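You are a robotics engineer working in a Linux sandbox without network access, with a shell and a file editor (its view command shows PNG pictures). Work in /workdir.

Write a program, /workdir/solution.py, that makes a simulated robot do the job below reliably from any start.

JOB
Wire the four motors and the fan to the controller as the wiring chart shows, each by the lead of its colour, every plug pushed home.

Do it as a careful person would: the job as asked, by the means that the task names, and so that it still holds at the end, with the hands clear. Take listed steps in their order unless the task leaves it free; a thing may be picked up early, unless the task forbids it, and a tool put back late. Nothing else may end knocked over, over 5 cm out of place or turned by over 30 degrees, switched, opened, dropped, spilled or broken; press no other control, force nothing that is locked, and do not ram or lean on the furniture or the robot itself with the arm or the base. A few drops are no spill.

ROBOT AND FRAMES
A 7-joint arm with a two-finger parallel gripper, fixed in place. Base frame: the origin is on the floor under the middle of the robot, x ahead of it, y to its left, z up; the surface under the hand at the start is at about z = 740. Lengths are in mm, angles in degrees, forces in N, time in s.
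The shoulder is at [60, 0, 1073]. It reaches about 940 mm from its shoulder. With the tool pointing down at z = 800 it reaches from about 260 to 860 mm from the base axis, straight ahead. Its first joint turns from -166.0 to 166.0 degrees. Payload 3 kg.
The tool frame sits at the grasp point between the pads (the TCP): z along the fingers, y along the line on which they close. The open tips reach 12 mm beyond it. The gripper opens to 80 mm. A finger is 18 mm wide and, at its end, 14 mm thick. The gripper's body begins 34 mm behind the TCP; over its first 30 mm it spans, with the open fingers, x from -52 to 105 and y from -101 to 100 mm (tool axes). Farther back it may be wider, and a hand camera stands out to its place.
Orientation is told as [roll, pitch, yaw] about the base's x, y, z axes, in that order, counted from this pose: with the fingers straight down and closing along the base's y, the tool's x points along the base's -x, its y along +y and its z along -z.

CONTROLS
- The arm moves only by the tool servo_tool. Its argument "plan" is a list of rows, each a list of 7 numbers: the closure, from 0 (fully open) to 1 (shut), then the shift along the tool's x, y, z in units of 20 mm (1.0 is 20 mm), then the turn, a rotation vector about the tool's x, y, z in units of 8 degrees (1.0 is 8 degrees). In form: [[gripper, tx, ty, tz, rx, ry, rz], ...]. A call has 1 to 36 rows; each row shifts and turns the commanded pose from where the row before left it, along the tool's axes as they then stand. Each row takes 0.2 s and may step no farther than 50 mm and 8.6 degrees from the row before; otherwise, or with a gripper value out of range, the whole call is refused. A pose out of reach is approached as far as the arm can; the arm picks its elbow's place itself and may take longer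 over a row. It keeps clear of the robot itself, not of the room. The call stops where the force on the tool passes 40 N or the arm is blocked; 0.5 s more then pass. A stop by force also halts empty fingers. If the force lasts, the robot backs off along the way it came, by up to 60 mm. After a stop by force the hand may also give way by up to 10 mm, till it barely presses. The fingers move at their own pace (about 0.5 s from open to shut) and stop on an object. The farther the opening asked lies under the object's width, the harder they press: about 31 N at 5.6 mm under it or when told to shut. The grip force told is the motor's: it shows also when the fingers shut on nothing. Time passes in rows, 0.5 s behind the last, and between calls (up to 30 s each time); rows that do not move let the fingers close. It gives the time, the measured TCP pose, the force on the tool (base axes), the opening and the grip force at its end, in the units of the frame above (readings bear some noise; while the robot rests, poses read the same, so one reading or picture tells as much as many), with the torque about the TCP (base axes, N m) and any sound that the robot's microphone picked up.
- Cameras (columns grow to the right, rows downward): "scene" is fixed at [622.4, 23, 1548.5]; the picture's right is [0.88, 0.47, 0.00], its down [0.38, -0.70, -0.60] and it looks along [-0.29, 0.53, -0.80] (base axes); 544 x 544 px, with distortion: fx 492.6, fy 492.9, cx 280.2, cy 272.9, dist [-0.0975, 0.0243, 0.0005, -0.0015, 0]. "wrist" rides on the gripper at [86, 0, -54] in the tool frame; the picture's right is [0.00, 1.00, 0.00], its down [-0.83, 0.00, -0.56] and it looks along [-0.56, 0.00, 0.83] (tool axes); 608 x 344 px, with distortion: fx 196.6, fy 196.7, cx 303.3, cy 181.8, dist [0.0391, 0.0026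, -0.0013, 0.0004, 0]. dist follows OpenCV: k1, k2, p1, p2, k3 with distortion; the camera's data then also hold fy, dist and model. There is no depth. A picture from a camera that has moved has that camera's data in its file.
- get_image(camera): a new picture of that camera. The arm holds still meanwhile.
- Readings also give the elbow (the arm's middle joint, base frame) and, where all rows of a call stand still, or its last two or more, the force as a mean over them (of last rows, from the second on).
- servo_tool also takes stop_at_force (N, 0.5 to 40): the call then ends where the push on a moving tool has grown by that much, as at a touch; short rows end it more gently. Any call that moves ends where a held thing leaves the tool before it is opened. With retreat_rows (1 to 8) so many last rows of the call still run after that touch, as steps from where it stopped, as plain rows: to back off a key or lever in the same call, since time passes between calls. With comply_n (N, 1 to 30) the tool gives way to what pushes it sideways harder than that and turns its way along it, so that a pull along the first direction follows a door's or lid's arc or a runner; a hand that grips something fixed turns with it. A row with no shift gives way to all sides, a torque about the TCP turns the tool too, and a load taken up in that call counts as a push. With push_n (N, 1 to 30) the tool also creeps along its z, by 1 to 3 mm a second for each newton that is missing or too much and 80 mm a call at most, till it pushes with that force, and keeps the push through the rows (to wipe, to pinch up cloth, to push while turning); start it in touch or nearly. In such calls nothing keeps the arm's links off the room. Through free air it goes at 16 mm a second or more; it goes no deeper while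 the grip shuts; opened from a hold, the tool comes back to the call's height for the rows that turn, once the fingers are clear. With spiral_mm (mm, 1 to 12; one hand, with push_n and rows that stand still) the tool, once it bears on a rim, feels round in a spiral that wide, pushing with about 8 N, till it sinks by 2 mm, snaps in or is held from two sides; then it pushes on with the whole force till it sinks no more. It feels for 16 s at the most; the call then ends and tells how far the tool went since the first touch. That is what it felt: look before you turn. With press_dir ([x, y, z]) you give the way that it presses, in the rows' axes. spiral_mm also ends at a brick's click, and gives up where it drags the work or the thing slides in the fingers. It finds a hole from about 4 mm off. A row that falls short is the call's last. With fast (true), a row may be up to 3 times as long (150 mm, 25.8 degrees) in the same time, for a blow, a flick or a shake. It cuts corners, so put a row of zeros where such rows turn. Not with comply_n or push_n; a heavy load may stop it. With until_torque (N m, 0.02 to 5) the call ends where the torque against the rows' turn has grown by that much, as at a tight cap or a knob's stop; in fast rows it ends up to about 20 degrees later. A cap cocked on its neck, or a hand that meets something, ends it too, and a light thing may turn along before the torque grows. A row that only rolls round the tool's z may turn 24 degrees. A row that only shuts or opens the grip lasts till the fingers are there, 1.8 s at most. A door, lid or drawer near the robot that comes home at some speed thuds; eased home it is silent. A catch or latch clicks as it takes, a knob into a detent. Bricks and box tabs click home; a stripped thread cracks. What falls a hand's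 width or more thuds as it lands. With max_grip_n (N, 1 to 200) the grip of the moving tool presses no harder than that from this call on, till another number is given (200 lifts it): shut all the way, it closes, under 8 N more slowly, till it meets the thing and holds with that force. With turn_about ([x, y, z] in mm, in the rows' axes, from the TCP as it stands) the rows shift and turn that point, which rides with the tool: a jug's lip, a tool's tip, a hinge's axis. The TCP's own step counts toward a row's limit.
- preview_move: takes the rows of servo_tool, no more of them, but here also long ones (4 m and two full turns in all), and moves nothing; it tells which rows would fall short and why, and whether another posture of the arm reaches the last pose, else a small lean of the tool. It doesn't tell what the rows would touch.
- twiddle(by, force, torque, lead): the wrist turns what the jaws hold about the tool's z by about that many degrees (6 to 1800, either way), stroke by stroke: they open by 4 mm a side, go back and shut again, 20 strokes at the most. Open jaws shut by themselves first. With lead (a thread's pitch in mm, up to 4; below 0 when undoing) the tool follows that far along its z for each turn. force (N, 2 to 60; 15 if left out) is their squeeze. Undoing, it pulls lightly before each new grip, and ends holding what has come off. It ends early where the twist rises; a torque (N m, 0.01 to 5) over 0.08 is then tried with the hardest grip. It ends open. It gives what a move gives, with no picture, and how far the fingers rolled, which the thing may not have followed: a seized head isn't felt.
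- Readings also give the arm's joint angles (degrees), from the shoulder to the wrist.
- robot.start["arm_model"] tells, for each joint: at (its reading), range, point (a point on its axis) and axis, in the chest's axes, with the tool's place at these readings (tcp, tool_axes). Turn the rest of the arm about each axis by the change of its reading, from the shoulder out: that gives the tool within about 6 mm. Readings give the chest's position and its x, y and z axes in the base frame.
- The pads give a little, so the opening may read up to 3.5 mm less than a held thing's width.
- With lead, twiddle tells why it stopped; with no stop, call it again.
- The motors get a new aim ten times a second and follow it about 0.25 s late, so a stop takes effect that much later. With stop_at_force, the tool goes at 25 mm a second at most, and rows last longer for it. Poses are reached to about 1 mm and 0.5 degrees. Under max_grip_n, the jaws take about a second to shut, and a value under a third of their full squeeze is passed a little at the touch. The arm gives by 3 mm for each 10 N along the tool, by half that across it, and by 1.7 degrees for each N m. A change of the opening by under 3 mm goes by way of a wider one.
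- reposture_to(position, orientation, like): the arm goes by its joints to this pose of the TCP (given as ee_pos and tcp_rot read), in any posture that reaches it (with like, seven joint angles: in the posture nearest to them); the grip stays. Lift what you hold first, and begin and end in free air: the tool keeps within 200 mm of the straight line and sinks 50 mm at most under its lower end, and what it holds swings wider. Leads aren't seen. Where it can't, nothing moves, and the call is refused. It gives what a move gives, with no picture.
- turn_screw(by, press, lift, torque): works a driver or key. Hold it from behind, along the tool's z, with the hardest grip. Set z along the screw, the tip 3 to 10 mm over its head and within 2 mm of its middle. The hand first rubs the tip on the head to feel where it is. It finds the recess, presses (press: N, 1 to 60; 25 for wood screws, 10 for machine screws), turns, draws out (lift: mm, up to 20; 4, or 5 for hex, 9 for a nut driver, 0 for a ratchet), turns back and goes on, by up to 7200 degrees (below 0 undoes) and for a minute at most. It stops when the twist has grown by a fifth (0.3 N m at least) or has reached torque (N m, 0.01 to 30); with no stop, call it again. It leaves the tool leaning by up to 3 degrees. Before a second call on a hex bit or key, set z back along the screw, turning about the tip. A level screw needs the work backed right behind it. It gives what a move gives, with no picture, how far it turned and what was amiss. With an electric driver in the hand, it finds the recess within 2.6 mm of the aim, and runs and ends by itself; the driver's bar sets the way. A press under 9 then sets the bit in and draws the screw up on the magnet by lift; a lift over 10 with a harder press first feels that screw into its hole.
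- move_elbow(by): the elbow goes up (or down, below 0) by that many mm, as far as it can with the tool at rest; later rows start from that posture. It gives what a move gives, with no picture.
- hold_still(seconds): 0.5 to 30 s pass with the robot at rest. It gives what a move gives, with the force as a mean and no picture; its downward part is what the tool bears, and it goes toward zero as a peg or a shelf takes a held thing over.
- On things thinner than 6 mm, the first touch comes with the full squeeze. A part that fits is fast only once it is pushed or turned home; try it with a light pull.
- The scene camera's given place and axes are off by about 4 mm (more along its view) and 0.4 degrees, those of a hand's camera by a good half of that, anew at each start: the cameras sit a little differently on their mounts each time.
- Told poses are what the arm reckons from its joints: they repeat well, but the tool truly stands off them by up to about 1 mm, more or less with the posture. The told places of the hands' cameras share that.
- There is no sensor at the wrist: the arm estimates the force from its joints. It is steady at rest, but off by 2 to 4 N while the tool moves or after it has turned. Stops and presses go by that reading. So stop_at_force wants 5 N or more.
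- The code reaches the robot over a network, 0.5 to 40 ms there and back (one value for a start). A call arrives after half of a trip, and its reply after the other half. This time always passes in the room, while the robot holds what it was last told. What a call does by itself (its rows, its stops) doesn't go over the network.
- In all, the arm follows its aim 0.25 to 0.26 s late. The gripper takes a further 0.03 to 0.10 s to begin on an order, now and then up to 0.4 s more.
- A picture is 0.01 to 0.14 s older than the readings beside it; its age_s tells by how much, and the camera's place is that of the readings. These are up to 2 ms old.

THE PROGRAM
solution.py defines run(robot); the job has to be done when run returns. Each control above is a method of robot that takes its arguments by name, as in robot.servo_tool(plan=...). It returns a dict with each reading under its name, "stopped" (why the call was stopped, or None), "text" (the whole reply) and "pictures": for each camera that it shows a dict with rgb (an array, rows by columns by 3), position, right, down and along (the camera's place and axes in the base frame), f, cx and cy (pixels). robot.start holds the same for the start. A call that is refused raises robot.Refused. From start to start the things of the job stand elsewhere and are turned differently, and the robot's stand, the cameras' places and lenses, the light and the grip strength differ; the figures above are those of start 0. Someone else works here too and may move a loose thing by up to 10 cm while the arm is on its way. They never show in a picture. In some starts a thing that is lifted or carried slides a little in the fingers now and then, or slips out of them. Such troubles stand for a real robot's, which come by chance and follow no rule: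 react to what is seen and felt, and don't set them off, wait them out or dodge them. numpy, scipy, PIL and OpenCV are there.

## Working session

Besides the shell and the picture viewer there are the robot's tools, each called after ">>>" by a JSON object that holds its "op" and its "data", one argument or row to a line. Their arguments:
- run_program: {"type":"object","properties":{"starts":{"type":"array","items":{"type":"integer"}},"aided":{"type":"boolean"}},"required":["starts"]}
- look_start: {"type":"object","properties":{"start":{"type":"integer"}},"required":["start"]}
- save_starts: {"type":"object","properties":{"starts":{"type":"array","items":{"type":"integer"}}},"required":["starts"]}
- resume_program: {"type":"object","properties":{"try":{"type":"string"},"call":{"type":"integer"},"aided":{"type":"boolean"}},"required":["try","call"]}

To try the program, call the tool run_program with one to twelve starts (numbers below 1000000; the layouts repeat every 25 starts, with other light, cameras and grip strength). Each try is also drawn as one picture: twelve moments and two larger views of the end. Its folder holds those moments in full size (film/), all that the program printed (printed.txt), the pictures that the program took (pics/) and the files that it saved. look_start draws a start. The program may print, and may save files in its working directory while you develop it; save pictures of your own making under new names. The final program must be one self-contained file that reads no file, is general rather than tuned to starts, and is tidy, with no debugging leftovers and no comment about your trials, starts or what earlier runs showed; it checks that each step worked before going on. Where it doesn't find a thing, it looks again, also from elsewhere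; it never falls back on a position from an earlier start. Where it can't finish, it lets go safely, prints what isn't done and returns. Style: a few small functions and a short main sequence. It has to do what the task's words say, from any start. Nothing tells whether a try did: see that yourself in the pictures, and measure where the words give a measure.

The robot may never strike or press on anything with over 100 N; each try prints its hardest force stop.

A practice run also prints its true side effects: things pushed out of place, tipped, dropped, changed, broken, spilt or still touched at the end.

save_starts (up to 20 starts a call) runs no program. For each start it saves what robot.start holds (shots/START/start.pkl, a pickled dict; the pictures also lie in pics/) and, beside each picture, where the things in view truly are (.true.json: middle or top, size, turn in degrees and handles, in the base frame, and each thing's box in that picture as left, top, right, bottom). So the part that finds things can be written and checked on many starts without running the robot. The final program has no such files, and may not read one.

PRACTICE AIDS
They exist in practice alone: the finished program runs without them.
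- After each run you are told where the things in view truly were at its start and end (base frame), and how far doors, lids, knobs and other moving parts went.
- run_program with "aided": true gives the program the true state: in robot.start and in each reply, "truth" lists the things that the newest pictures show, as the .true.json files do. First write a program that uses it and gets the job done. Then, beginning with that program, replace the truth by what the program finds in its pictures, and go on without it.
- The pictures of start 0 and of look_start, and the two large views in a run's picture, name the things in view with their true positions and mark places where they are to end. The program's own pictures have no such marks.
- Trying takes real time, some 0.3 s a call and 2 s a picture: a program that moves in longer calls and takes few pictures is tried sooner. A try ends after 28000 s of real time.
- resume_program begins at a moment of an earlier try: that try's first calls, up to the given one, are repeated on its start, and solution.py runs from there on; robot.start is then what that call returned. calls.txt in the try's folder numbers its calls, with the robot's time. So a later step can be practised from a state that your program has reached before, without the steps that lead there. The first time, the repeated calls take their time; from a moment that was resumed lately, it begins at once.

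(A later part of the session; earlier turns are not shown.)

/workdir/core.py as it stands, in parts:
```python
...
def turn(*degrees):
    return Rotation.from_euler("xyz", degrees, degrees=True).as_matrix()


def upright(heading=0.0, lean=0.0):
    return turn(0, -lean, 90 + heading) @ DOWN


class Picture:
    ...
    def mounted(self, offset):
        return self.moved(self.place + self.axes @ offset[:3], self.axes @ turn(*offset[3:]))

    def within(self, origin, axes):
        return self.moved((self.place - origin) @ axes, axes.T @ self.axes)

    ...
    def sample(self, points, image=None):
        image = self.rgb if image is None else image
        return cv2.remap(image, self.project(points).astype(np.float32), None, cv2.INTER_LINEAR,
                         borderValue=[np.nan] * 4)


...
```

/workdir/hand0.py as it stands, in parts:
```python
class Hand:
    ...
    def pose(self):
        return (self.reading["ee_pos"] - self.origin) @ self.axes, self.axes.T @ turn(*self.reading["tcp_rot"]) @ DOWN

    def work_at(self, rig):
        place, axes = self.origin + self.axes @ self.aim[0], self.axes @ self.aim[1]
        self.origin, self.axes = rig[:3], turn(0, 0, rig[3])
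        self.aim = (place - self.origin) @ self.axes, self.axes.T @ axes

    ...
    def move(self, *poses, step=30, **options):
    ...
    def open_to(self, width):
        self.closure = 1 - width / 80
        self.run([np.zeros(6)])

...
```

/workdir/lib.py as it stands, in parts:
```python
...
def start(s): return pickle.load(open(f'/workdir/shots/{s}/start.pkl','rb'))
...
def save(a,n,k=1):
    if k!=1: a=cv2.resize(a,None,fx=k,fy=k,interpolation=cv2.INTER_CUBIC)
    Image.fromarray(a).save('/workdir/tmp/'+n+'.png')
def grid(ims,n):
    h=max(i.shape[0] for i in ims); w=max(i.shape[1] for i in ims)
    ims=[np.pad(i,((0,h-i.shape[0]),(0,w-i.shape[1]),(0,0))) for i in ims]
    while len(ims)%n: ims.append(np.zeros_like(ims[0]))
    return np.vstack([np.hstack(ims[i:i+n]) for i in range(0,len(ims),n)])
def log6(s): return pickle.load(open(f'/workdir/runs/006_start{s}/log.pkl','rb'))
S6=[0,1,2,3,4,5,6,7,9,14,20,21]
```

View /workdir/tmp/a.png

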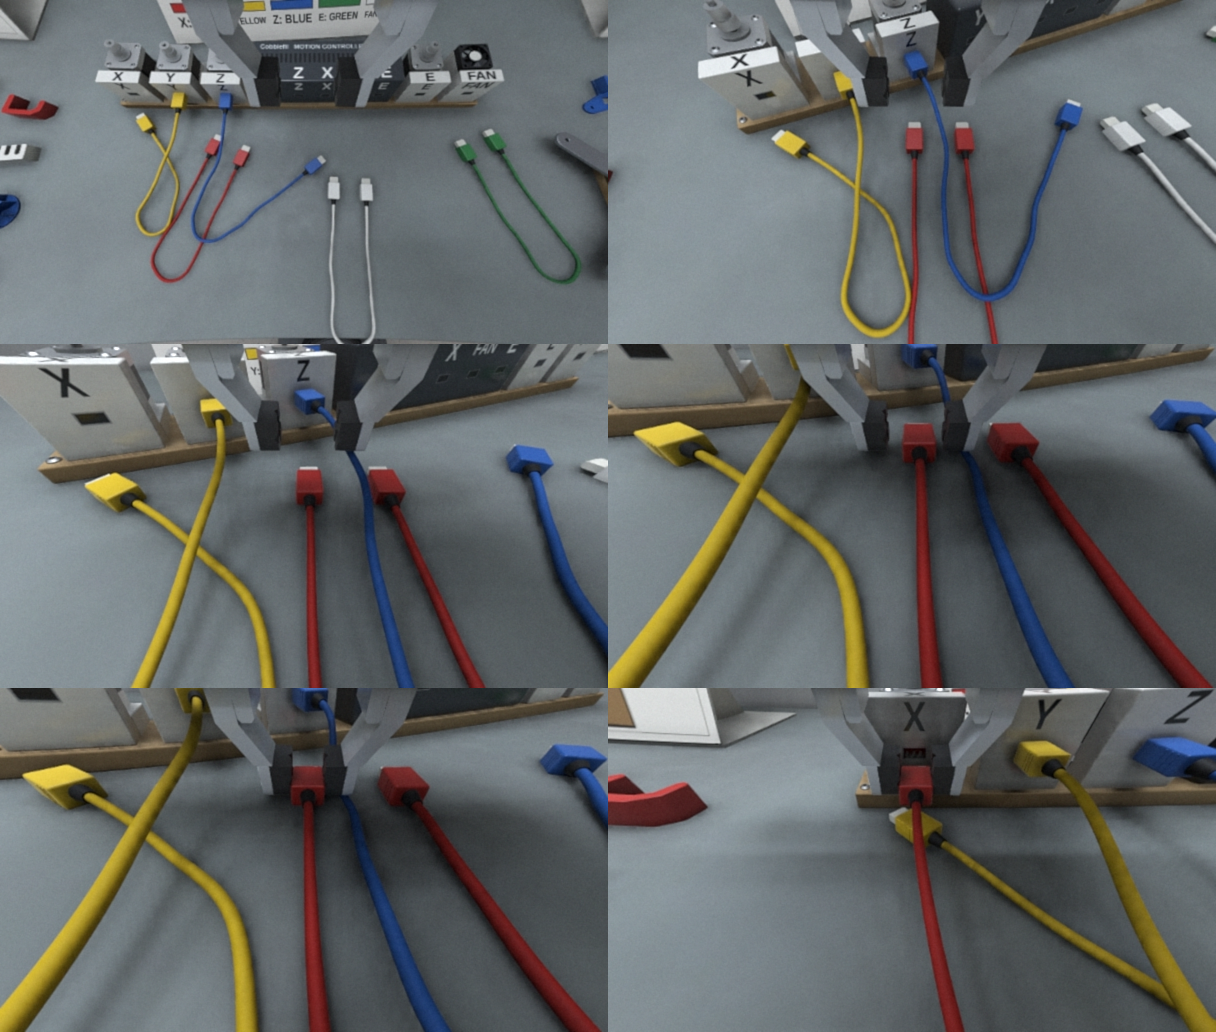

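```bash
cd /workdir && cat > exp_head.py <<'EOF'

import pickle
np.set_printoptions(suppress=True,linewidth=200,precision=1)
LOG=[]
def plugs(h,c):
    out=[]
    tr=h.shot['truth']; tr=tr['things'] if isinstance(tr,dict) else tr
    for t in tr:
        if t['name']==c+' plug':
            p=(np.array(t['centre'])-h.origin)@h.axes; a=(t['yaw']-315+90)%180-90
            out.append((p.round(1),round(a),t['tilt'],t['foot_top_z']))
    return sorted(out,key=lambda x:x[0][0])
def look(h,tag,cam='wrist'):
    p=h.look(cam); LOG.append(dict(tag=tag,pic=h.shot['pictures'][cam],truth=h.shot.get('truth'),reading={k:v for k,v in h.reading.items() if k not in('pictures','truth')},rig=np.r_[h.origin,315],mount=h.mount)); return p
def over(h): h.move((np.array([-30,-110,220]),upright(0,-20))); return look(h,'over')
EOF
cat > exp1.py <<'EOF'
def run(robot):
    h=Hand(robot); h.work_at(np.array([448.9,490.7,739.9,315.])); h.mount=np.array([.8,-.6,3.2,0,0,-.1])
    h.closure=1-28/80
    for lean in (0,12):
        R=upright(0,lean)
        h.move((np.array([175,-170,60]),R),(np.array([175,-170,18]),R))
        out=[]
        for z in (16,15,14,13,12,11,10,9,8,7):
            h.move((np.array([175,-170,z]),R)); out.append((z,round(h.pose()[0][2],1),h.reading['contact_force'][2]))
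            if h.reading['contact_force'][2]>14: break
        print('lean',lean,[tuple(map(float,o)) for o in out]); h.move((np.array([175,-170,60]),R))
    # misaligned grasps on white
    for mis in (25,45):
        h.closure=1-44/80; over(h); P=plugs(h,'white'); print(P); p,a,*_=P[1]
        R=upright(a-mis,0); g=np.r_[p[:2],15]
        h.move((g+[0,0,40],R),(g,R),step=15); h.open_to(0); look(h,'shut'); print('mis',mis,h.reading['opening'],plugs(h,'white'))
        h.move((g+[0,0,30],R)); look(h,'up'); print(h.reading['opening'],plugs(h,'white'))
        h.move((g,upright(a,0))); h.open_to(30); h.move((g+[0,0,60],upright(a,0)))
    # lift high
    h.closure=1-28/80; over(h); P=plugs(h,'yellow'); print(P); p,a,*_=P[0]
    R=upright(a,0); g=np.r_[p[:2],15]
    h.move((g+[0,0,40],R),(g,R),step=15); h.open_to(0)
    for z in (100,200,300):
        h.move((g+[0,0,z],R),step=15); look(h,'s','scene'); look(h,'w'); print(z,plugs(h,'yellow'))
    h.move((np.array([-217,-120,200]),upright()),(np.array([-217,-50,50]),upright()),step=15); look(h,'s','scene'); look(h,'w'); print(plugs(h,'yellow'))
    pickle.dump(LOG,open('log.pkl','wb'))
EOF
cat core.py hand0.py exp_head.py exp1.py > solution.py
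```

```text
(no output)
```

>>> {"op": "run_program", "data": {
  "starts": [3],
  "aided": true
}}

```text
start 3: the program ran to its end; ended at 60 s after 55 calls; force stops 0; side effects: rig yellow lead a is still touched; picture: runs/008_start3/film.png
truly, at the start (base frame, mm): red lead middle [173.0, 477.0, 743.0]; red plug middle [232.0, 571.0, 745.0], turned -44.0 degrees; red plug middle [267.0, 538.0, 745.0], turned -44.0 degrees; yellow lead middle [70.0, 515.0, 743.0]; yellow plug middle [129.0, 610.0, 745.0], turned -44.0 degrees; yellow plug middle [163.0, 577.0, 745.0], turned -44.0 degrees; blue lead middle [333.0, 355.0, 743.0]; blue plug middle [344.0, 466.0, 745.0], turned -17.0 degrees; blue plug middle [390.0, 451.0, 745.0], turned -18.0 degrees; green lead middle [491.0, 233.0, 743.0]; green plug middle [582.0, 298.0, 745.0], turned -67.0 degrees; green plug middle [601.0, 254.0, 745.0], turned -67.0 degrees; white lead middle [363.0, 270.0, 743.0]; white plug middle [421.0, 366.0, 745.0], turned -42.0 degrees; white plug middle [455.0, 333.0, 745.0], turned -44.0 degrees
truly, at the end (base frame, mm): red lead middle [173.0, 477.0, 743.0]; red plug middle [232.0, 571.0, 745.0], turned -44.0 degrees; red plug middle [267.0, 538.0, 745.0], turned -44.0 degrees; yellow lead middle [193.0, 521.0, 753.0]; yellow plug middle [260.0, 608.0, 781.0], turned -45.0 degrees; yellow plug middle [208.0, 617.0, 746.0], turned 4.0 degrees; blue lead middle [333.0, 355.0, 743.0]; blue plug middle [344.0, 466.0, 745.0], turned -17.0 degrees; blue plug middle [390.0, 452.0, 745.0], turned -18.0 degrees; green lead middle [491.0, 233.0, 743.0]; green plug middle [582.0, 298.0, 745.0], turned -67.0 degrees; green plug middle [601.0,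 254.0, 745.0], turned -67.0 degrees; white lead middle [363.0, 272.0, 743.0]; white plug middle [421.0, 366.0, 745.0], turned -44.0 degrees; white plug middle [458.0, 333.0, 745.0], turned -47.0 degrees; red hook middle [123.0, 803.0, 748.0], turned -49.0 degrees
lean 0 [(16.0, 15.7, -0.7), (15.0, 14.6, 0.1), (14.0, 13.5, -0.2), (13.0, 12.8, -1.2), (12.0, 12.4, 3.0), (11.0, 12.4, 5.6), (10.0, 12.4, 8.9), (9.0, 12.4, 14.9)]
lean 12 [(16.0, 17.0, 0.6), (15.0, 15.9, 0.3), (14.0, 14.7, 0.0), (13.0, 13.7, 0.7), (12.0, 13.7, 3.8), (11.0, 13.7, 6.7), (10.0, 13.7, 17.0)]
[(array([  68.4, -107.9,    5.1]), 3, 90, [740.0, 751.0]), (array([ 115.8, -107.2,    5.1]), 1, 90, [740.0, 751.0])]
mis 25 15.4 [(array([  68.4, -107.9,    5.1]), 3, 90, [740.0, 751.0]), (array([ 116.5, -106.5,    6.1]), -25, 89, [740.0, 752.0])]
15.4 [(array([  68.4, -107.9,    5.1]), 3, 90, [740.0, 751.0]), (array([ 116.5, -106.5,   36.1]), -25, 89, [770.0, 782.0])]
[(array([  68.4, -107.9,    5.1]), 3, 90, [740.0, 751.0]), (array([ 117.2, -105.8,    5.1]), 0, 90, [740.0, 751.0])]
mis 45 15.4 [(array([  68.4, -107.9,    5.1]), 1, 90, [740.0, 751.0]), (array([ 118.7, -105.8,    7.1]), -44, 91, [741.0, 753.0])]
15.4 [(array([  68.4, -107.9,    5.1]), 1, 90, [740.0, 751.0]), (array([ 118.7, -105.8,   37.1]), -44, 91, [771.0, 783.0])]
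[(array([-310.6, -141.8,    5.1]), 1, 90, [740.0, 751.0]), (array([-263.2, -141.1,    5.1]), 1, 90, [740.0, 751.0])]
100 [(array([-310.6, -141.8,  106.1]), 1, 90, [840.0, 851.0]), (array([-261.1, -140.4,    7.1]), -2, 90, [740.0, 754.0])]
200 [(array([-310.6, -141.8,  206.1]), 1, 90, [941.0, 952.0]), (array([-251.9, -136.9,   12.1]), -66, 71, [737.0, 767.0])]
300 [(array([-311.3, -141.1,  306.1]), 1, 90, [1041.0, 1052.0]), (array([-251.9, -134.1,   18.1]), 68, 45, [738.0, 778.0])]
[(array([-259.6,  -81. ,    6.1]), 49, 85, [739.0, 754.0]), (array([-216.5,  -50.6,   41.1]), 0, 94, [774.0, 788.0])]
```

```bash
cd /workdir && python3 -c "
from lib import *
L=pickle.load(open('runs/008_start3/log.pkl','rb'))
print([l['tag'] for l in L])
S=[l['pic']['rgb'][60:330,130:430] for l in L if l['tag']=='s']
Wr=[l['pic']['rgb'][::-1,::-1] for l in L if l['tag'] in('w',)]
Sh=[l['pic']['rgb'][::-1,::-1] for l in L if l['tag'] in('shut',)]
save(np.vstack([np.pad(grid(S,4),((0,0),(0,16),(0,0))),grid(Wr[1:]+Sh[1:],2)]),'a')
"
```

```text
['over', 'shut', 'up', 'over', 'shut', 'up', 'over', 's', 'w', 's', 'w', 's', 'w', 's', 'w']
```

View /workdir/tmp/a.png

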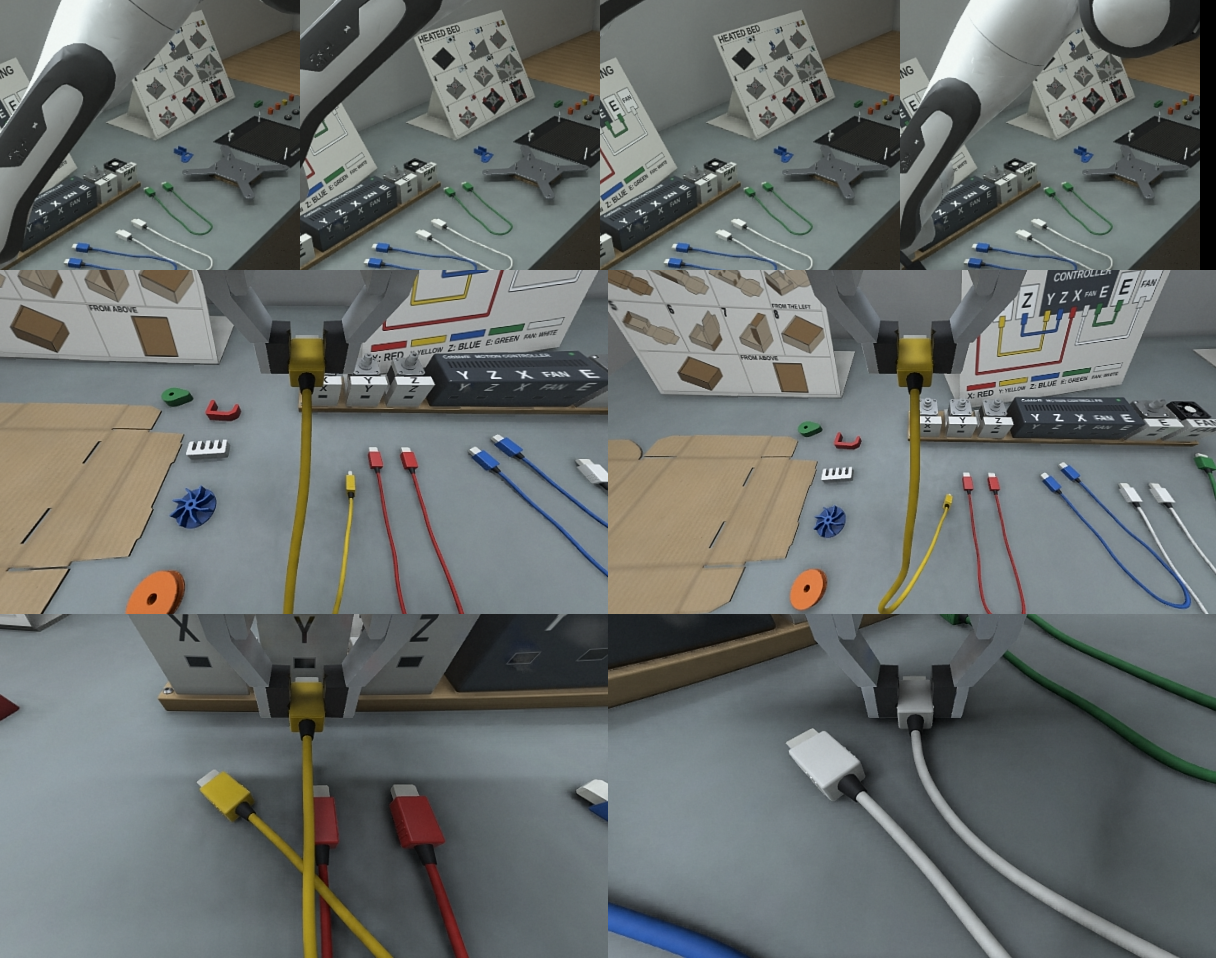

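```bash
cd /workdir && cat > data.py <<'EOF'
from lib import *
from core import *
np.set_printoptions(suppress=True,linewidth=200,precision=2)
BA=pickle.load(open('/workdir/tmp/ba3.pkl','rb'))
def truthplugs(tr,rig):
    tr=tr['things'] if isinstance(tr,dict) else tr
    return [(t['name'].split()[0],(np.array(t['centre'])-rig[:3])@turn(0,0,rig[3]),(t['yaw']-315+90)%180-90,t['tilt'],t['foot_top_z']) for t in tr if t['name'].endswith(' plug')]
def views6(s):
    b=np.array(BA[s]); rig=b[:4]; L=log6(s)
    m=b[4:10].copy()
    pics=[Picture(l['pic']).mounted(m).within(rig[:3],turn(0,0,rig[3])) for l in L]
    return L,pics,rig
EOF
python3 -c "
from data import *
print(type(BA), BA[0] if 0 in BA else None)
for s in S6:
    L,pics,rig=views6(s); p=pics[0]
    g=np.dstack(np.meshgrid(np.arange(-330,330,3.),np.arange(-280,-20,3.),[0.]))
    tab=np.nanmedian(p.sample(g).reshape(-1,3),0)
    out={}
    for c,x,a,*_ in truthplugs(L[0]['truth'],rig):
        d=turn(0,0,a)@Y
        out.setdefault(c,[]).append(p.sample(np.array([[x+5.5*Z-d]]))[0,0]/tab)
        if c!='white':
          out.setdefault('nose',[]).append(p.sample(np.array([[x+2*Z+17*d]]))[0,0]/tab)
        out.setdefault('rel',[]).append(p.sample(np.array([[x+1*Z-17*d]]))[0,0]/tab)
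    out['wood']=p.sample(np.array([[[u,-3.,9] for u in range(-300,200,20)]]))[0]/tab
    print(s,tab.round(),*[c[:2]+str(np.median(v,0)) for c,v in sorted(out.items())])
"
```

```text
<class 'dict'> [483.5  596.48 740.06 315.03   1.58   0.2   -0.92  -0.12  -0.02  -0.11   0.     0.11  -0.01  -0.12  -0.29]
0 [105. 113. 118.] bl[0.66 0.87 1.37] gr[0.51 0.96 0.58] no[1.82 1.73 1.66] re[1.7  0.73 0.73] re[0.36 0.35 0.36] wh[1.84 1.76 1.72] wo[0.78 0.62 0.45] ye[2.1  1.71 0.52]
1 [120. 124. 129.] bl[0.61 0.78 1.21] gr[0.51 0.93 0.58] no[1.7  1.63 1.56] re[1.51 0.64 0.64] re[0.23 0.23 0.26] wh[1.69 1.61 1.58] wo[0.72 0.58 0.42] ye[1.82 1.51 0.48]
2 [122. 128. 119.] bl[0.66 0.87 1.36] gr[0.51 0.95 0.58] no[1.69 1.63 1.61] re[1.59 0.7  0.69] re[0.45 0.38 0.39] wh[1.57 1.51 1.51] wo[0.83 0.67 0.5 ] ye[1.87 1.63 0.57]
3 [107. 116. 120.] bl[0.68 0.85 1.28] gr[0.49 0.95 0.57] no[1.8  1.74 1.66] re[1.68 0.71 0.7 ] re[0.32 0.33 0.33] wh[1.81 1.72 1.69] wo[0.61 0.49 0.35] ye[1.97 1.64 0.52]
4 [106. 111. 110.] bl[0.62 0.8  1.28] gr[0.51 0.96 0.58] no[1.75 1.67 1.6 ] re[1.67 0.62 0.61] re[0.34 0.33 0.34] wh[1.74 1.67 1.64] wo[0.79 0.62 0.44] ye[2.01 1.67 0.54]
5 [122. 123. 112.] bl[0.73 0.95 1.49] gr[0.54 1.   0.61] no[1.79 1.71 1.68] re[1.62 0.73 0.73] re[0.34 0.32 0.29] wh[1.77 1.7  1.7 ] wo[0.71 0.58 0.42] ye[1.96 1.65 0.46]
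6 [115. 126. 125.] bl[0.62 0.8  1.27] gr[0.48 0.92 0.56] no[1.54 1.46 1.39] re[1.6  0.67 0.66] re[0.34 0.35 0.33] wh[1.74 1.66 1.64] wo[0.84 0.68 0.52] ye[2.   1.67 0.56]
7 [130. 124. 121.] bl[0.55 0.72 1.15] gr[0.5  0.95 0.57] no[1.63 1.6  1.54] re[1.57 0.65 0.64] re[0.36 0.33 0.31] wh[1.71 1.68 1.69] wo[0.72 0.58 0.44] ye[1.8  1.57 0.63]
9 [122. 126. 125.] bl[0.75 0.96 1.47] gr[0.52 0.98 0.6 ] no[1.74 1.65 1.59] re[1.62 0.73 0.73] re[0.4  0.38 0.35] wh[1.67 1.6  1.58] wo[0.69 0.56 0.41] ye[1.97 1.67 0.63]
14 [103. 118. 129.] bl[0.51 0.73 1.23] gr[0.52 0.95 0.59] no[1.72 1.59 1.47] re[1.58 0.64 0.64] re[0.49 0.33 0.35] wh[1.69 1.61 1.58] wo[0.69 0.55 0.42] ye[1.97 1.61 0.51]
20 [128. 122. 116.] bl[0.65 0.84 1.31] gr[0.55 0.95 0.6 ] no[1.74 1.69 1.66] re[1.61 0.67 0.66] re[0.33 0.33 0.33] wh[1.53 1.48 1.46] wo[0.73 0.58 0.42] ye[1.92 1.65 0.54]
21 [125. 131. 128.] bl[0.63 0.83 1.31] gr[0.5  0.96 0.58] no[1.7  1.62 1.57] re[1.58 0.68 0.68] re[0.39 0.39 0.39] wh[1.61 1.55 1.53] wo[0.74 0.61 0.46] ye[1.9  1.62 0.53]
```

```bash
cd /workdir && cat > see.py <<'EOF'
from core import *
COLOURS = {"red": (1.6, 0.68, 0.68), "yellow": (1.95, 1.64, 0.54), "blue": (0.64, 0.84, 1.3), "green": (0.51, 0.95, 0.58)}
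KINDS = [*COLOURS, "white", "black"]

def table_colour(pic):
    u, v = np.meshgrid(np.arange(-330, 330, 3.0), np.arange(-280, -20, 3.0))
    return np.nanmedian(pic.sample(np.dstack([u, v, 0 * u])), (0, 1))

def classify(pic, table):
    rgb = cv2.GaussianBlur(pic.rgb, (0, 0), 0.5) / table
    grey = rgb.mean(-1)
    chroma = rgb - grey[..., None]
    plain = np.linalg.norm(chroma, axis=-1) < 0.12 * grey
    light = np.ones_like(grey)
    for blur, low in ((30, 0.45), (10, 0.7)):
        bare = np.float32(plain & (grey > low * light) & (grey < 1.25 * light))
        light = (cv2.GaussianBlur(bare * grey, (0, 0), blur) + 0.02 * light) / (cv2.GaussianBlur(bare, (0, 0), blur) + 0.02)
    chroma, grey = chroma / light[..., None], grey / light
    strength = np.linalg.norm(chroma, axis=-1)
    layers = []
    for colour in COLOURS.values():
        tint = np.float32(colour - np.mean(colour))
        share = chroma @ tint / (tint @ tint)
        likeness = share * np.linalg.norm(tint) / (strength + 1e-6)
        layers.append(np.clip((share - 0.25) / 0.35, 0, 1) * np.clip((likeness - 0.8) / 0.1, 0, 1))
    neutral = np.clip((0.3 - strength) / 0.15, 0, 1)
    layers += [np.clip((grey - 1.12) / 0.3, 0, 1) * neutral, np.clip((0.75 - grey) / 0.3, 0, 1) * neutral]
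    return np.dstack(layers)
PAL=np.array([[255,0,0],[255,255,0],[0,80,255],[0,200,0],[255,255,255],[0,0,0]],float)
def show(m): return np.uint8(np.clip(110+m@(PAL-110),0,255))
EOF
python3 -c "
from data import *
from see import *
ims=[]
for s in (2,14,20):
    L,pics,rig=views6(s); p=pics[0]; m=classify(p,table_colour(p)); ims+=[L[0]['pic']['rgb'][::-1,::-1],show(m)[::-1,::-1]]
L=pickle.load(open('runs/007_start3/log.pkl','rb'))
for i in (43,):
    l=L[i]; p=Picture(l['pic']).mounted(l['mount']).within(l['rig'][:3],turn(0,0,l['rig'][3])); m=classify(p,table_colour(p)); ims+=[l['pic']['rgb'][::-1,::-1],show(m)[::-1,::-1]]
save(grid(ims,2),'a')
"
```

```text
(no output)
```

View /workdir/tmp/a.png

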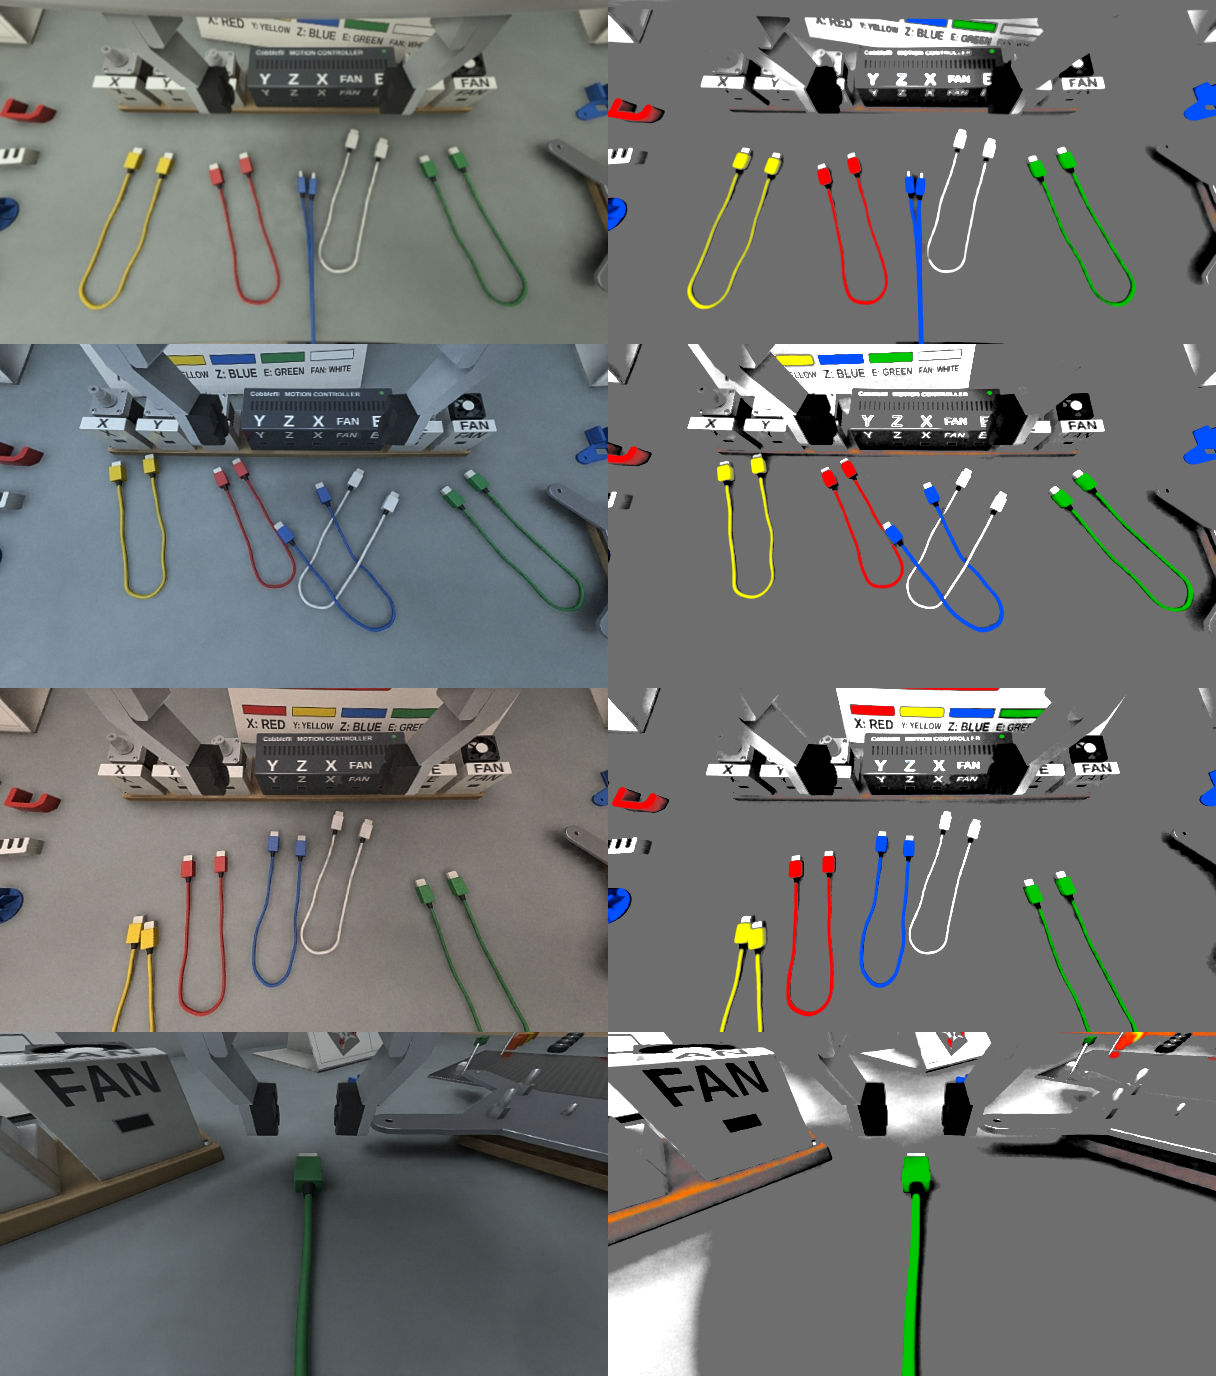

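```bash
cd /workdir && python3 -c "
from data import *
names={}
for s in S6:
    L,pics,rig=views6(s); seen={}
    for l in L:
        tr=l['truth']; tr=tr['things'] if isinstance(tr,dict) else tr
        for t in tr:
            if 'plug' in t['name'] or 'lead' in t['name']: continue
            seen[t['name']]=(((np.array(t['centre'])-rig[:3])@turn(0,0,rig[3])).round().tolist(),t.get('size'),t.get('yaw'))
    if s in (0,3): print(s,seen)
ims=[]
for s in S6:
    L,pics,rig=views6(s); p=pics[2]
    u,v=np.meshgrid(np.arange(180,520,1.2),np.arange(60,-280,-1.2))
    im=np.uint8(np.nan_to_num(p.sample(np.dstack([u,v,0*u+52]))))
    for c,x,a,*_ in truthplugs(L[0]['truth'],rig):
        if c=='green': cv2.circle(im,(int((x[0]-180)/1.2),int((60-x[1])/1.2)),4,(0,255,0),-1); cv2.circle(im,(int((x[0]-180)/1.2),int((60-x[1])/1.2)),int(100/1.2),(0,255,0),1)
    cv2.putText(im,str(s),(3,20),0,.7,(255,255,0),2); ims.append(im)
save(grid(ims,4),'a'); print(pics[2].place,pics[1].place)
"
```

```text
0 {'wiring chart': ([-56.0, 232.0, 133.0], [420.0, 193.0, 265.0], -41.0), 'white comb': ([-455.0, -83.0, 8.0], [54.0, 22.0, 16.0], -40.0), 'bed carriage': ([425.0, -154.0, 28.0], [194.0, 194.0, 21.0], -45.0), 'red hook': ([-451.0, -9.0, 8.0], [50.0, 31.0, 17.0], -49.0), 'impeller': ([-451.0, -164.0, 8.0], [48.0, 46.0, 17.0], -35.0)}
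3 {'wiring chart': ([-17.0, 222.0, 132.0], [420.0, 193.0, 265.0], -33.0), 'white comb': ([-455.0, -84.0, 7.0], [54.0, 22.0, 16.0], -40.0), 'cable bracket': ([431.0, 10.0, 6.0], [50.0, 58.0, 14.0], -45.0), 'bed carriage': ([426.0, -155.0, 27.0], [194.0, 194.0, 21.0], -45.0), 'red hook': ([-450.0, -9.0, 7.0], [50.0, 31.0, 17.0], -49.0), 'impeller': ([-450.0, -164.0, 7.0], [48.0, 46.0, 17.0], -35.0)}
[ 114.53 -157.09  236.34] [-166.4  -158.84  236.12]
```

View /workdir/tmp/a.png

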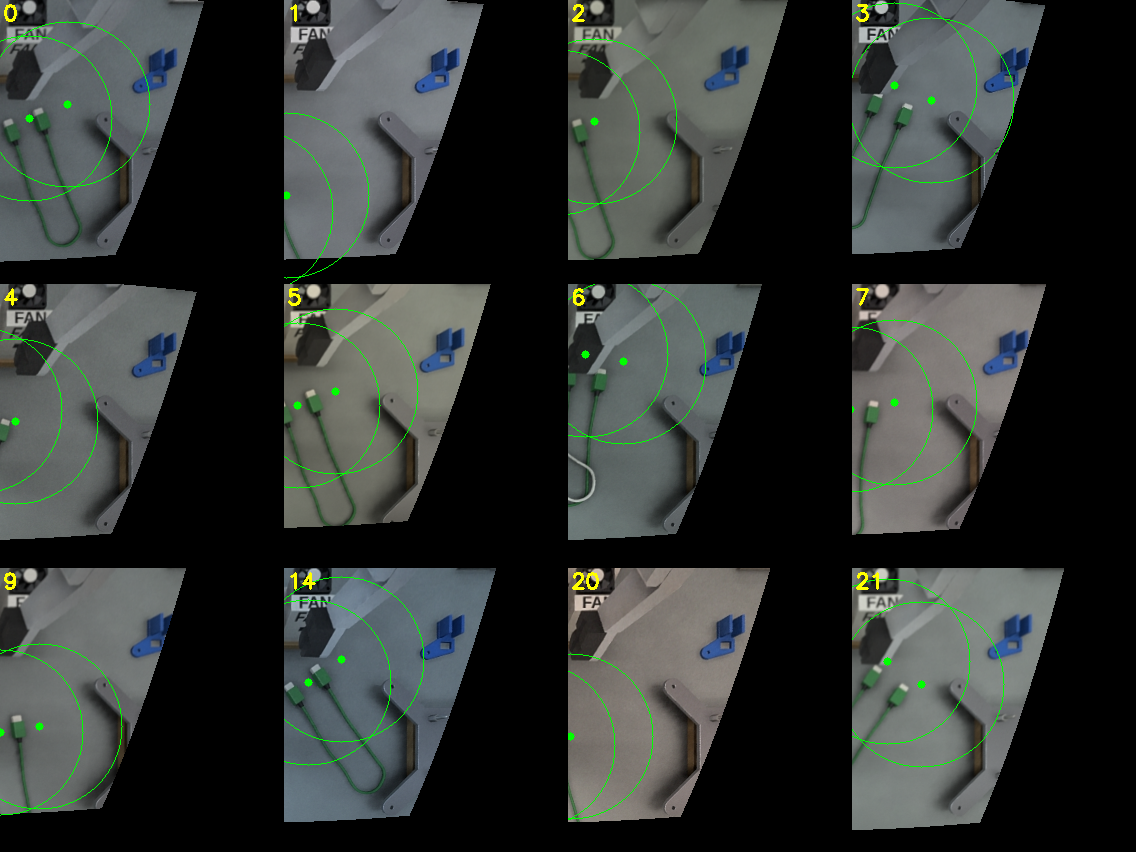

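```bash
cd /workdir && python3 -c "
from data import *
for s in (2,20):
    L,pics,rig=views6(s); print(np.array(BA[s])[:10].round(2).tolist()); print([t for t in truthplugs(L[0]['truth'],rig) if t[0]==('blue' if s==2 else 'yellow')], start(s)['ee_pos'])
" ; cat > exp1.py <<'EOF'
def run(robot):
    h=Hand(robot); s=SS[min(SS,key=lambda k:np.linalg.norm(np.array(SS[k][1])-robot.start['pictures']['scene']['position']))]
    h.work_at(np.array(s[0][:4])); h.mount=np.array(s[0][4:]); c=s[2]
    h.closure=1
    for rep in range(2):
        over(h); P=plugs(h,c); print(P); p,a,*_=P[0]; top=P[0][3][1]-740
        R=upright(a,0); side=turn(0,0,a)@-X
        g=np.r_[p[:2],top+12+4]+side*8
        h.move((g+[0,0,40],R),(g,R),step=15)
        d=R.T@side
        h.run([np.zeros(6)]*3,push_n=6); print(h.pose()[0]-g,h.reading['contact_force'])
        h.run([np.r_[d*.25,0,0,0]]*9,push_n=6); print(h.pose()[0]-g,h.reading['contact_force'],h.reading['stopped']); look(h,'w'); print(plugs(h,c))
        h.move((h.aim[0]+[0,0,50],R)); look(h,'w'); print(plugs(h,c))
    over(h)
    pickle.dump(LOG,open('log.pkl','wb'))
EOF
python3 -c "
from data import *
print('SS=',{s:(np.array(BA[s])[:10].round(2).tolist(),np.array(start(s)['pictures']['scene']['position']).tolist(),c) for s,c in ((2,'blue'),(20,'yellow'))})" > ss.py
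cat core.py hand0.py exp_head.py ss.py exp1.py > solution.py
```

```text
[413.92, 596.55, 740.67, 314.92, 0.89, 4.95, -5.63, 0.07, -0.12, -0.24]
[('blue', array([ -29.8 , -125.53,    7.33]), -18.0, 90, [740.0, 756.0]), ('blue', array([ -13.53, -129.04,    8.33]), 85.0, 86, [739.0, 758.0])] [101.4, 540.3, 1111.7]
[377.91, 562.27, 740.91, 314.99, 1.03, 1.3, -0.42, -0.1, -0.1, 0.16]
[('yellow', array([-264.16, -203.83,    4.09]), 3.0, 90, [740.0, 751.0]), ('yellow', array([-245.77, -210.9 ,    4.09]), 12.0, 90, [740.0, 751.0])] [111.9, 510.5, 1019.2]
```

>>> {"op": "run_program", "data": {
  "starts": [2,20],
  "aided": true
}}

```text
start 2: the program ran to its end; ended at 21 s after 18 calls; force stops 0; side effects: none; picture: runs/009_start2/film.png
truly, at the start (base frame, mm): red lead middle [194.0, 524.0, 743.0]; red plug middle [221.0, 630.0, 745.0], turned -25.0 degrees; red plug middle [264.0, 612.0, 745.0], turned -27.0 degrees; yellow lead middle [73.0, 655.0, 743.0]; yellow plug middle [148.0, 738.0, 745.0], turned -55.0 degrees; yellow plug middle [176.0, 699.0, 745.0], turned -55.0 degrees; blue lead middle [236.0, 443.0, 759.0]; blue plug middle [304.0, 529.0, 748.0], turned 117.0 degrees; blue plug middle [313.0, 515.0, 749.0], turned 40.0 degrees; green lead middle [430.0, 301.0, 743.0]; green plug middle [461.0, 409.0, 745.0], turned -28.0 degrees; green plug middle [503.0, 386.0, 745.0], turned -28.0 degrees; white lead middle [324.0, 451.0, 743.0]; white plug middle [411.0, 522.0, 745.0], turned -61.0 degrees; white plug middle [432.0, 479.0, 745.0], turned -63.0 degrees
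truly, at the end (base frame, mm): red lead middle [194.0, 524.0, 743.0]; red plug middle [221.0, 630.0, 745.0], turned -25.0 degrees; red plug middle [264.0, 612.0, 745.0], turned -27.0 degrees; yellow lead middle [73.0, 655.0, 743.0]; yellow plug middle [148.0, 738.0, 745.0], turned -55.0 degrees; yellow plug middle [176.0, 699.0, 745.0], turned -55.0 degrees; blue lead middle [223.0, 467.0, 745.0]; blue plug middle [301.0, 542.0, 747.0], turned 136.0 degrees; blue plug middle [312.0, 523.0, 745.0], turned 116.0 degrees; green lead middle [430.0, 301.0, 743.0]; green plug middle [461.0, 409.0, 745.0], turned -28.0 degrees; green plug middle [503.0, 386.0, 745.0], turned -28.0 degrees; white lead middle [324.0, 451.0, 743.0]; white plug middle [411.0, 522.0, 745.0], turned -61.0 degrees; white plug middle [432.0, 479.0, 745.0], turned -63.0 degrees; wiring chart middle [568.0, 739.0, 873.0], turned -54.0 degrees
[(array([ -29.8, -125.5,    7.3]), -18, 90, [740.0, 756.0]), (array([ -13.5, -129. ,    8.3]), 85, 86, [739.0, 758.0])]
[ 0.8 -0.3 -1.9] [0.5, -2.4, 3.0]
[-42.3  13.6  -8.9] [0.3, -1.9, 4.1] None
[(array([ -30.5, -124.8,    7.3]), -42, 90, [740.0, 756.0]), (array([ -12.8, -128.3,    8.3]), 86, 86, [739.0, 758.0])]
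[(array([ -30.5, -124.8,    7.3]), -42, 90, [740.0, 756.0]), (array([ -12.8, -128.3,    8.3]), 86, 86, [739.0, 758.0])]
[(array([ -30.5, -124.8,    7.3]), -42, 90, [740.0, 756.0]), (array([ -12.8, -128.3,    8.3]), 86, 86, [739.0, 758.0])]
[ 0.4 -0.2 -2.8] [0.5, -1.1, 3.4]
[-33.1  30.3 -11.9] [1.7, -2.5, -0.3] None
[(array([ -41.1, -118.5,    6.3]), 1, 95, [739.0, 754.0]), (array([ -19.9, -124.1,    4.3]), -19, 90, [740.0, 751.0])]
[(array([ -41.1, -118.5,    6.3]), 1, 95, [739.0, 754.0]), (array([ -19.9, -124.1,    4.3]), -19, 90, [740.0, 751.0])]

start 20: the program ran to its end; ended at 27 s after 18 calls; force stops 0; side effects: none; picture: runs/009_start20/film.png
truly, at the start (base frame, mm): red lead middle [97.0, 528.0, 743.0]; red plug middle [146.0, 628.0, 745.0], turned -38.0 degrees; red plug middle [185.0, 599.0, 745.0], turned -40.0 degrees; yellow lead middle [-20.0, 514.0, 741.0]; yellow plug middle [47.0, 605.0, 745.0], turned -42.0 degrees; yellow plug middle [55.0, 587.0, 745.0], turned -33.0 degrees; blue lead middle [190.0, 479.0, 743.0]; blue plug middle [262.0, 566.0, 745.0], turned -48.0 degrees; blue plug middle [287.0, 531.0, 745.0], turned -48.0 degrees; green lead middle [330.0, 251.0, 743.0]; green plug middle [366.0, 357.0, 745.0], turned -31.0 degrees; green plug middle [407.0, 332.0, 745.0], turned -31.0 degrees; white lead middle [270.0, 450.0, 743.0]; white plug middle [357.0, 519.0, 745.0], turned -59.0 degrees; white plug middle [378.0, 478.0, 745.0], turned -65.0 degrees; orange pulley middle [-120.0, 707.0, 748.0], turned -45.0 degrees
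truly, at the end (base frame, mm): red lead middle [97.0, 528.0, 743.0]; red plug middle [146.0, 628.0, 745.0], turned -38.0 degrees; red plug middle [185.0, 599.0, 745.0], turned -40.0 degrees; yellow lead middle [-20.0, 514.0, 741.0]; yellow plug middle [35.0, 614.0, 745.0], turned -37.0 degrees; yellow plug middle [55.0, 588.0, 745.0], turned -31.0 degrees; blue lead middle [190.0, 479.0, 743.0]; blue plug middle [262.0, 566.0, 745.0], turned -48.0 degrees; blue plug middle [287.0, 531.0, 745.0], turned -48.0 degrees; green lead middle [330.0, 251.0, 743.0]; green plug middle [366.0, 357.0, 745.0], turned -31.0 degrees; green plug middle [407.0, 332.0, 745.0], turned -31.0 degrees; white lead middle [270.0, 450.0, 743.0]; white plug middle [357.0, 519.0, 745.0], turned -59.0 degrees; white plug middle [378.0, 478.0, 745.0], turned -65.0 degrees; wiring chart middle [560.0, 657.0, 873.0], turned -47.0 degrees
[(array([-264.2, -203.8,    4.1]), 3, 90, [740.0, 751.0]), (array([-245.8, -210.9,    4.1]), 12, 90, [740.0, 751.0])]
[-0.7 -0.1 -4.8] [-0.5, 0.0, 2.2]
[-45.5  -2.5 -14. ] [-1.8, -0.2, 1.0] None
[(array([-271.9, -204.5,    4.1]), 5, 90, [740.0, 751.0]), (array([-246.5, -210.2,    4.1]), 13, 90, [740.0, 751.0])]
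[(array([-271.9, -204.5,    4.1]), 5, 90, [740.0, 751.0]), (array([-246.5, -210.2,    4.1]), 13, 90, [740.0, 751.0])]
[(array([-271.9, -204.5,    4.1]), 5, 90, [740.0, 751.0]), (array([-246.5, -210.2,    4.1]), 13, 90, [740.0, 751.0])]
[ 0.7 -0.5 -4.9] [-2.3, -0.6, 6.9]
[-44.   -5.1 -12.8] [0.6, 0.4, 0.3] None
[(array([-279. , -205.9,    4.1]), 8, 90, [740.0, 751.0]), (array([-246.5, -210.2,    4.1]), 14, 90, [740.0, 751.0])]
[(array([-279. , -205.9,    4.1]), 8, 90, [740.0, 751.0]), (array([-246.5, -210.2,    4.1]), 14, 90, [740.0, 751.0])]
```

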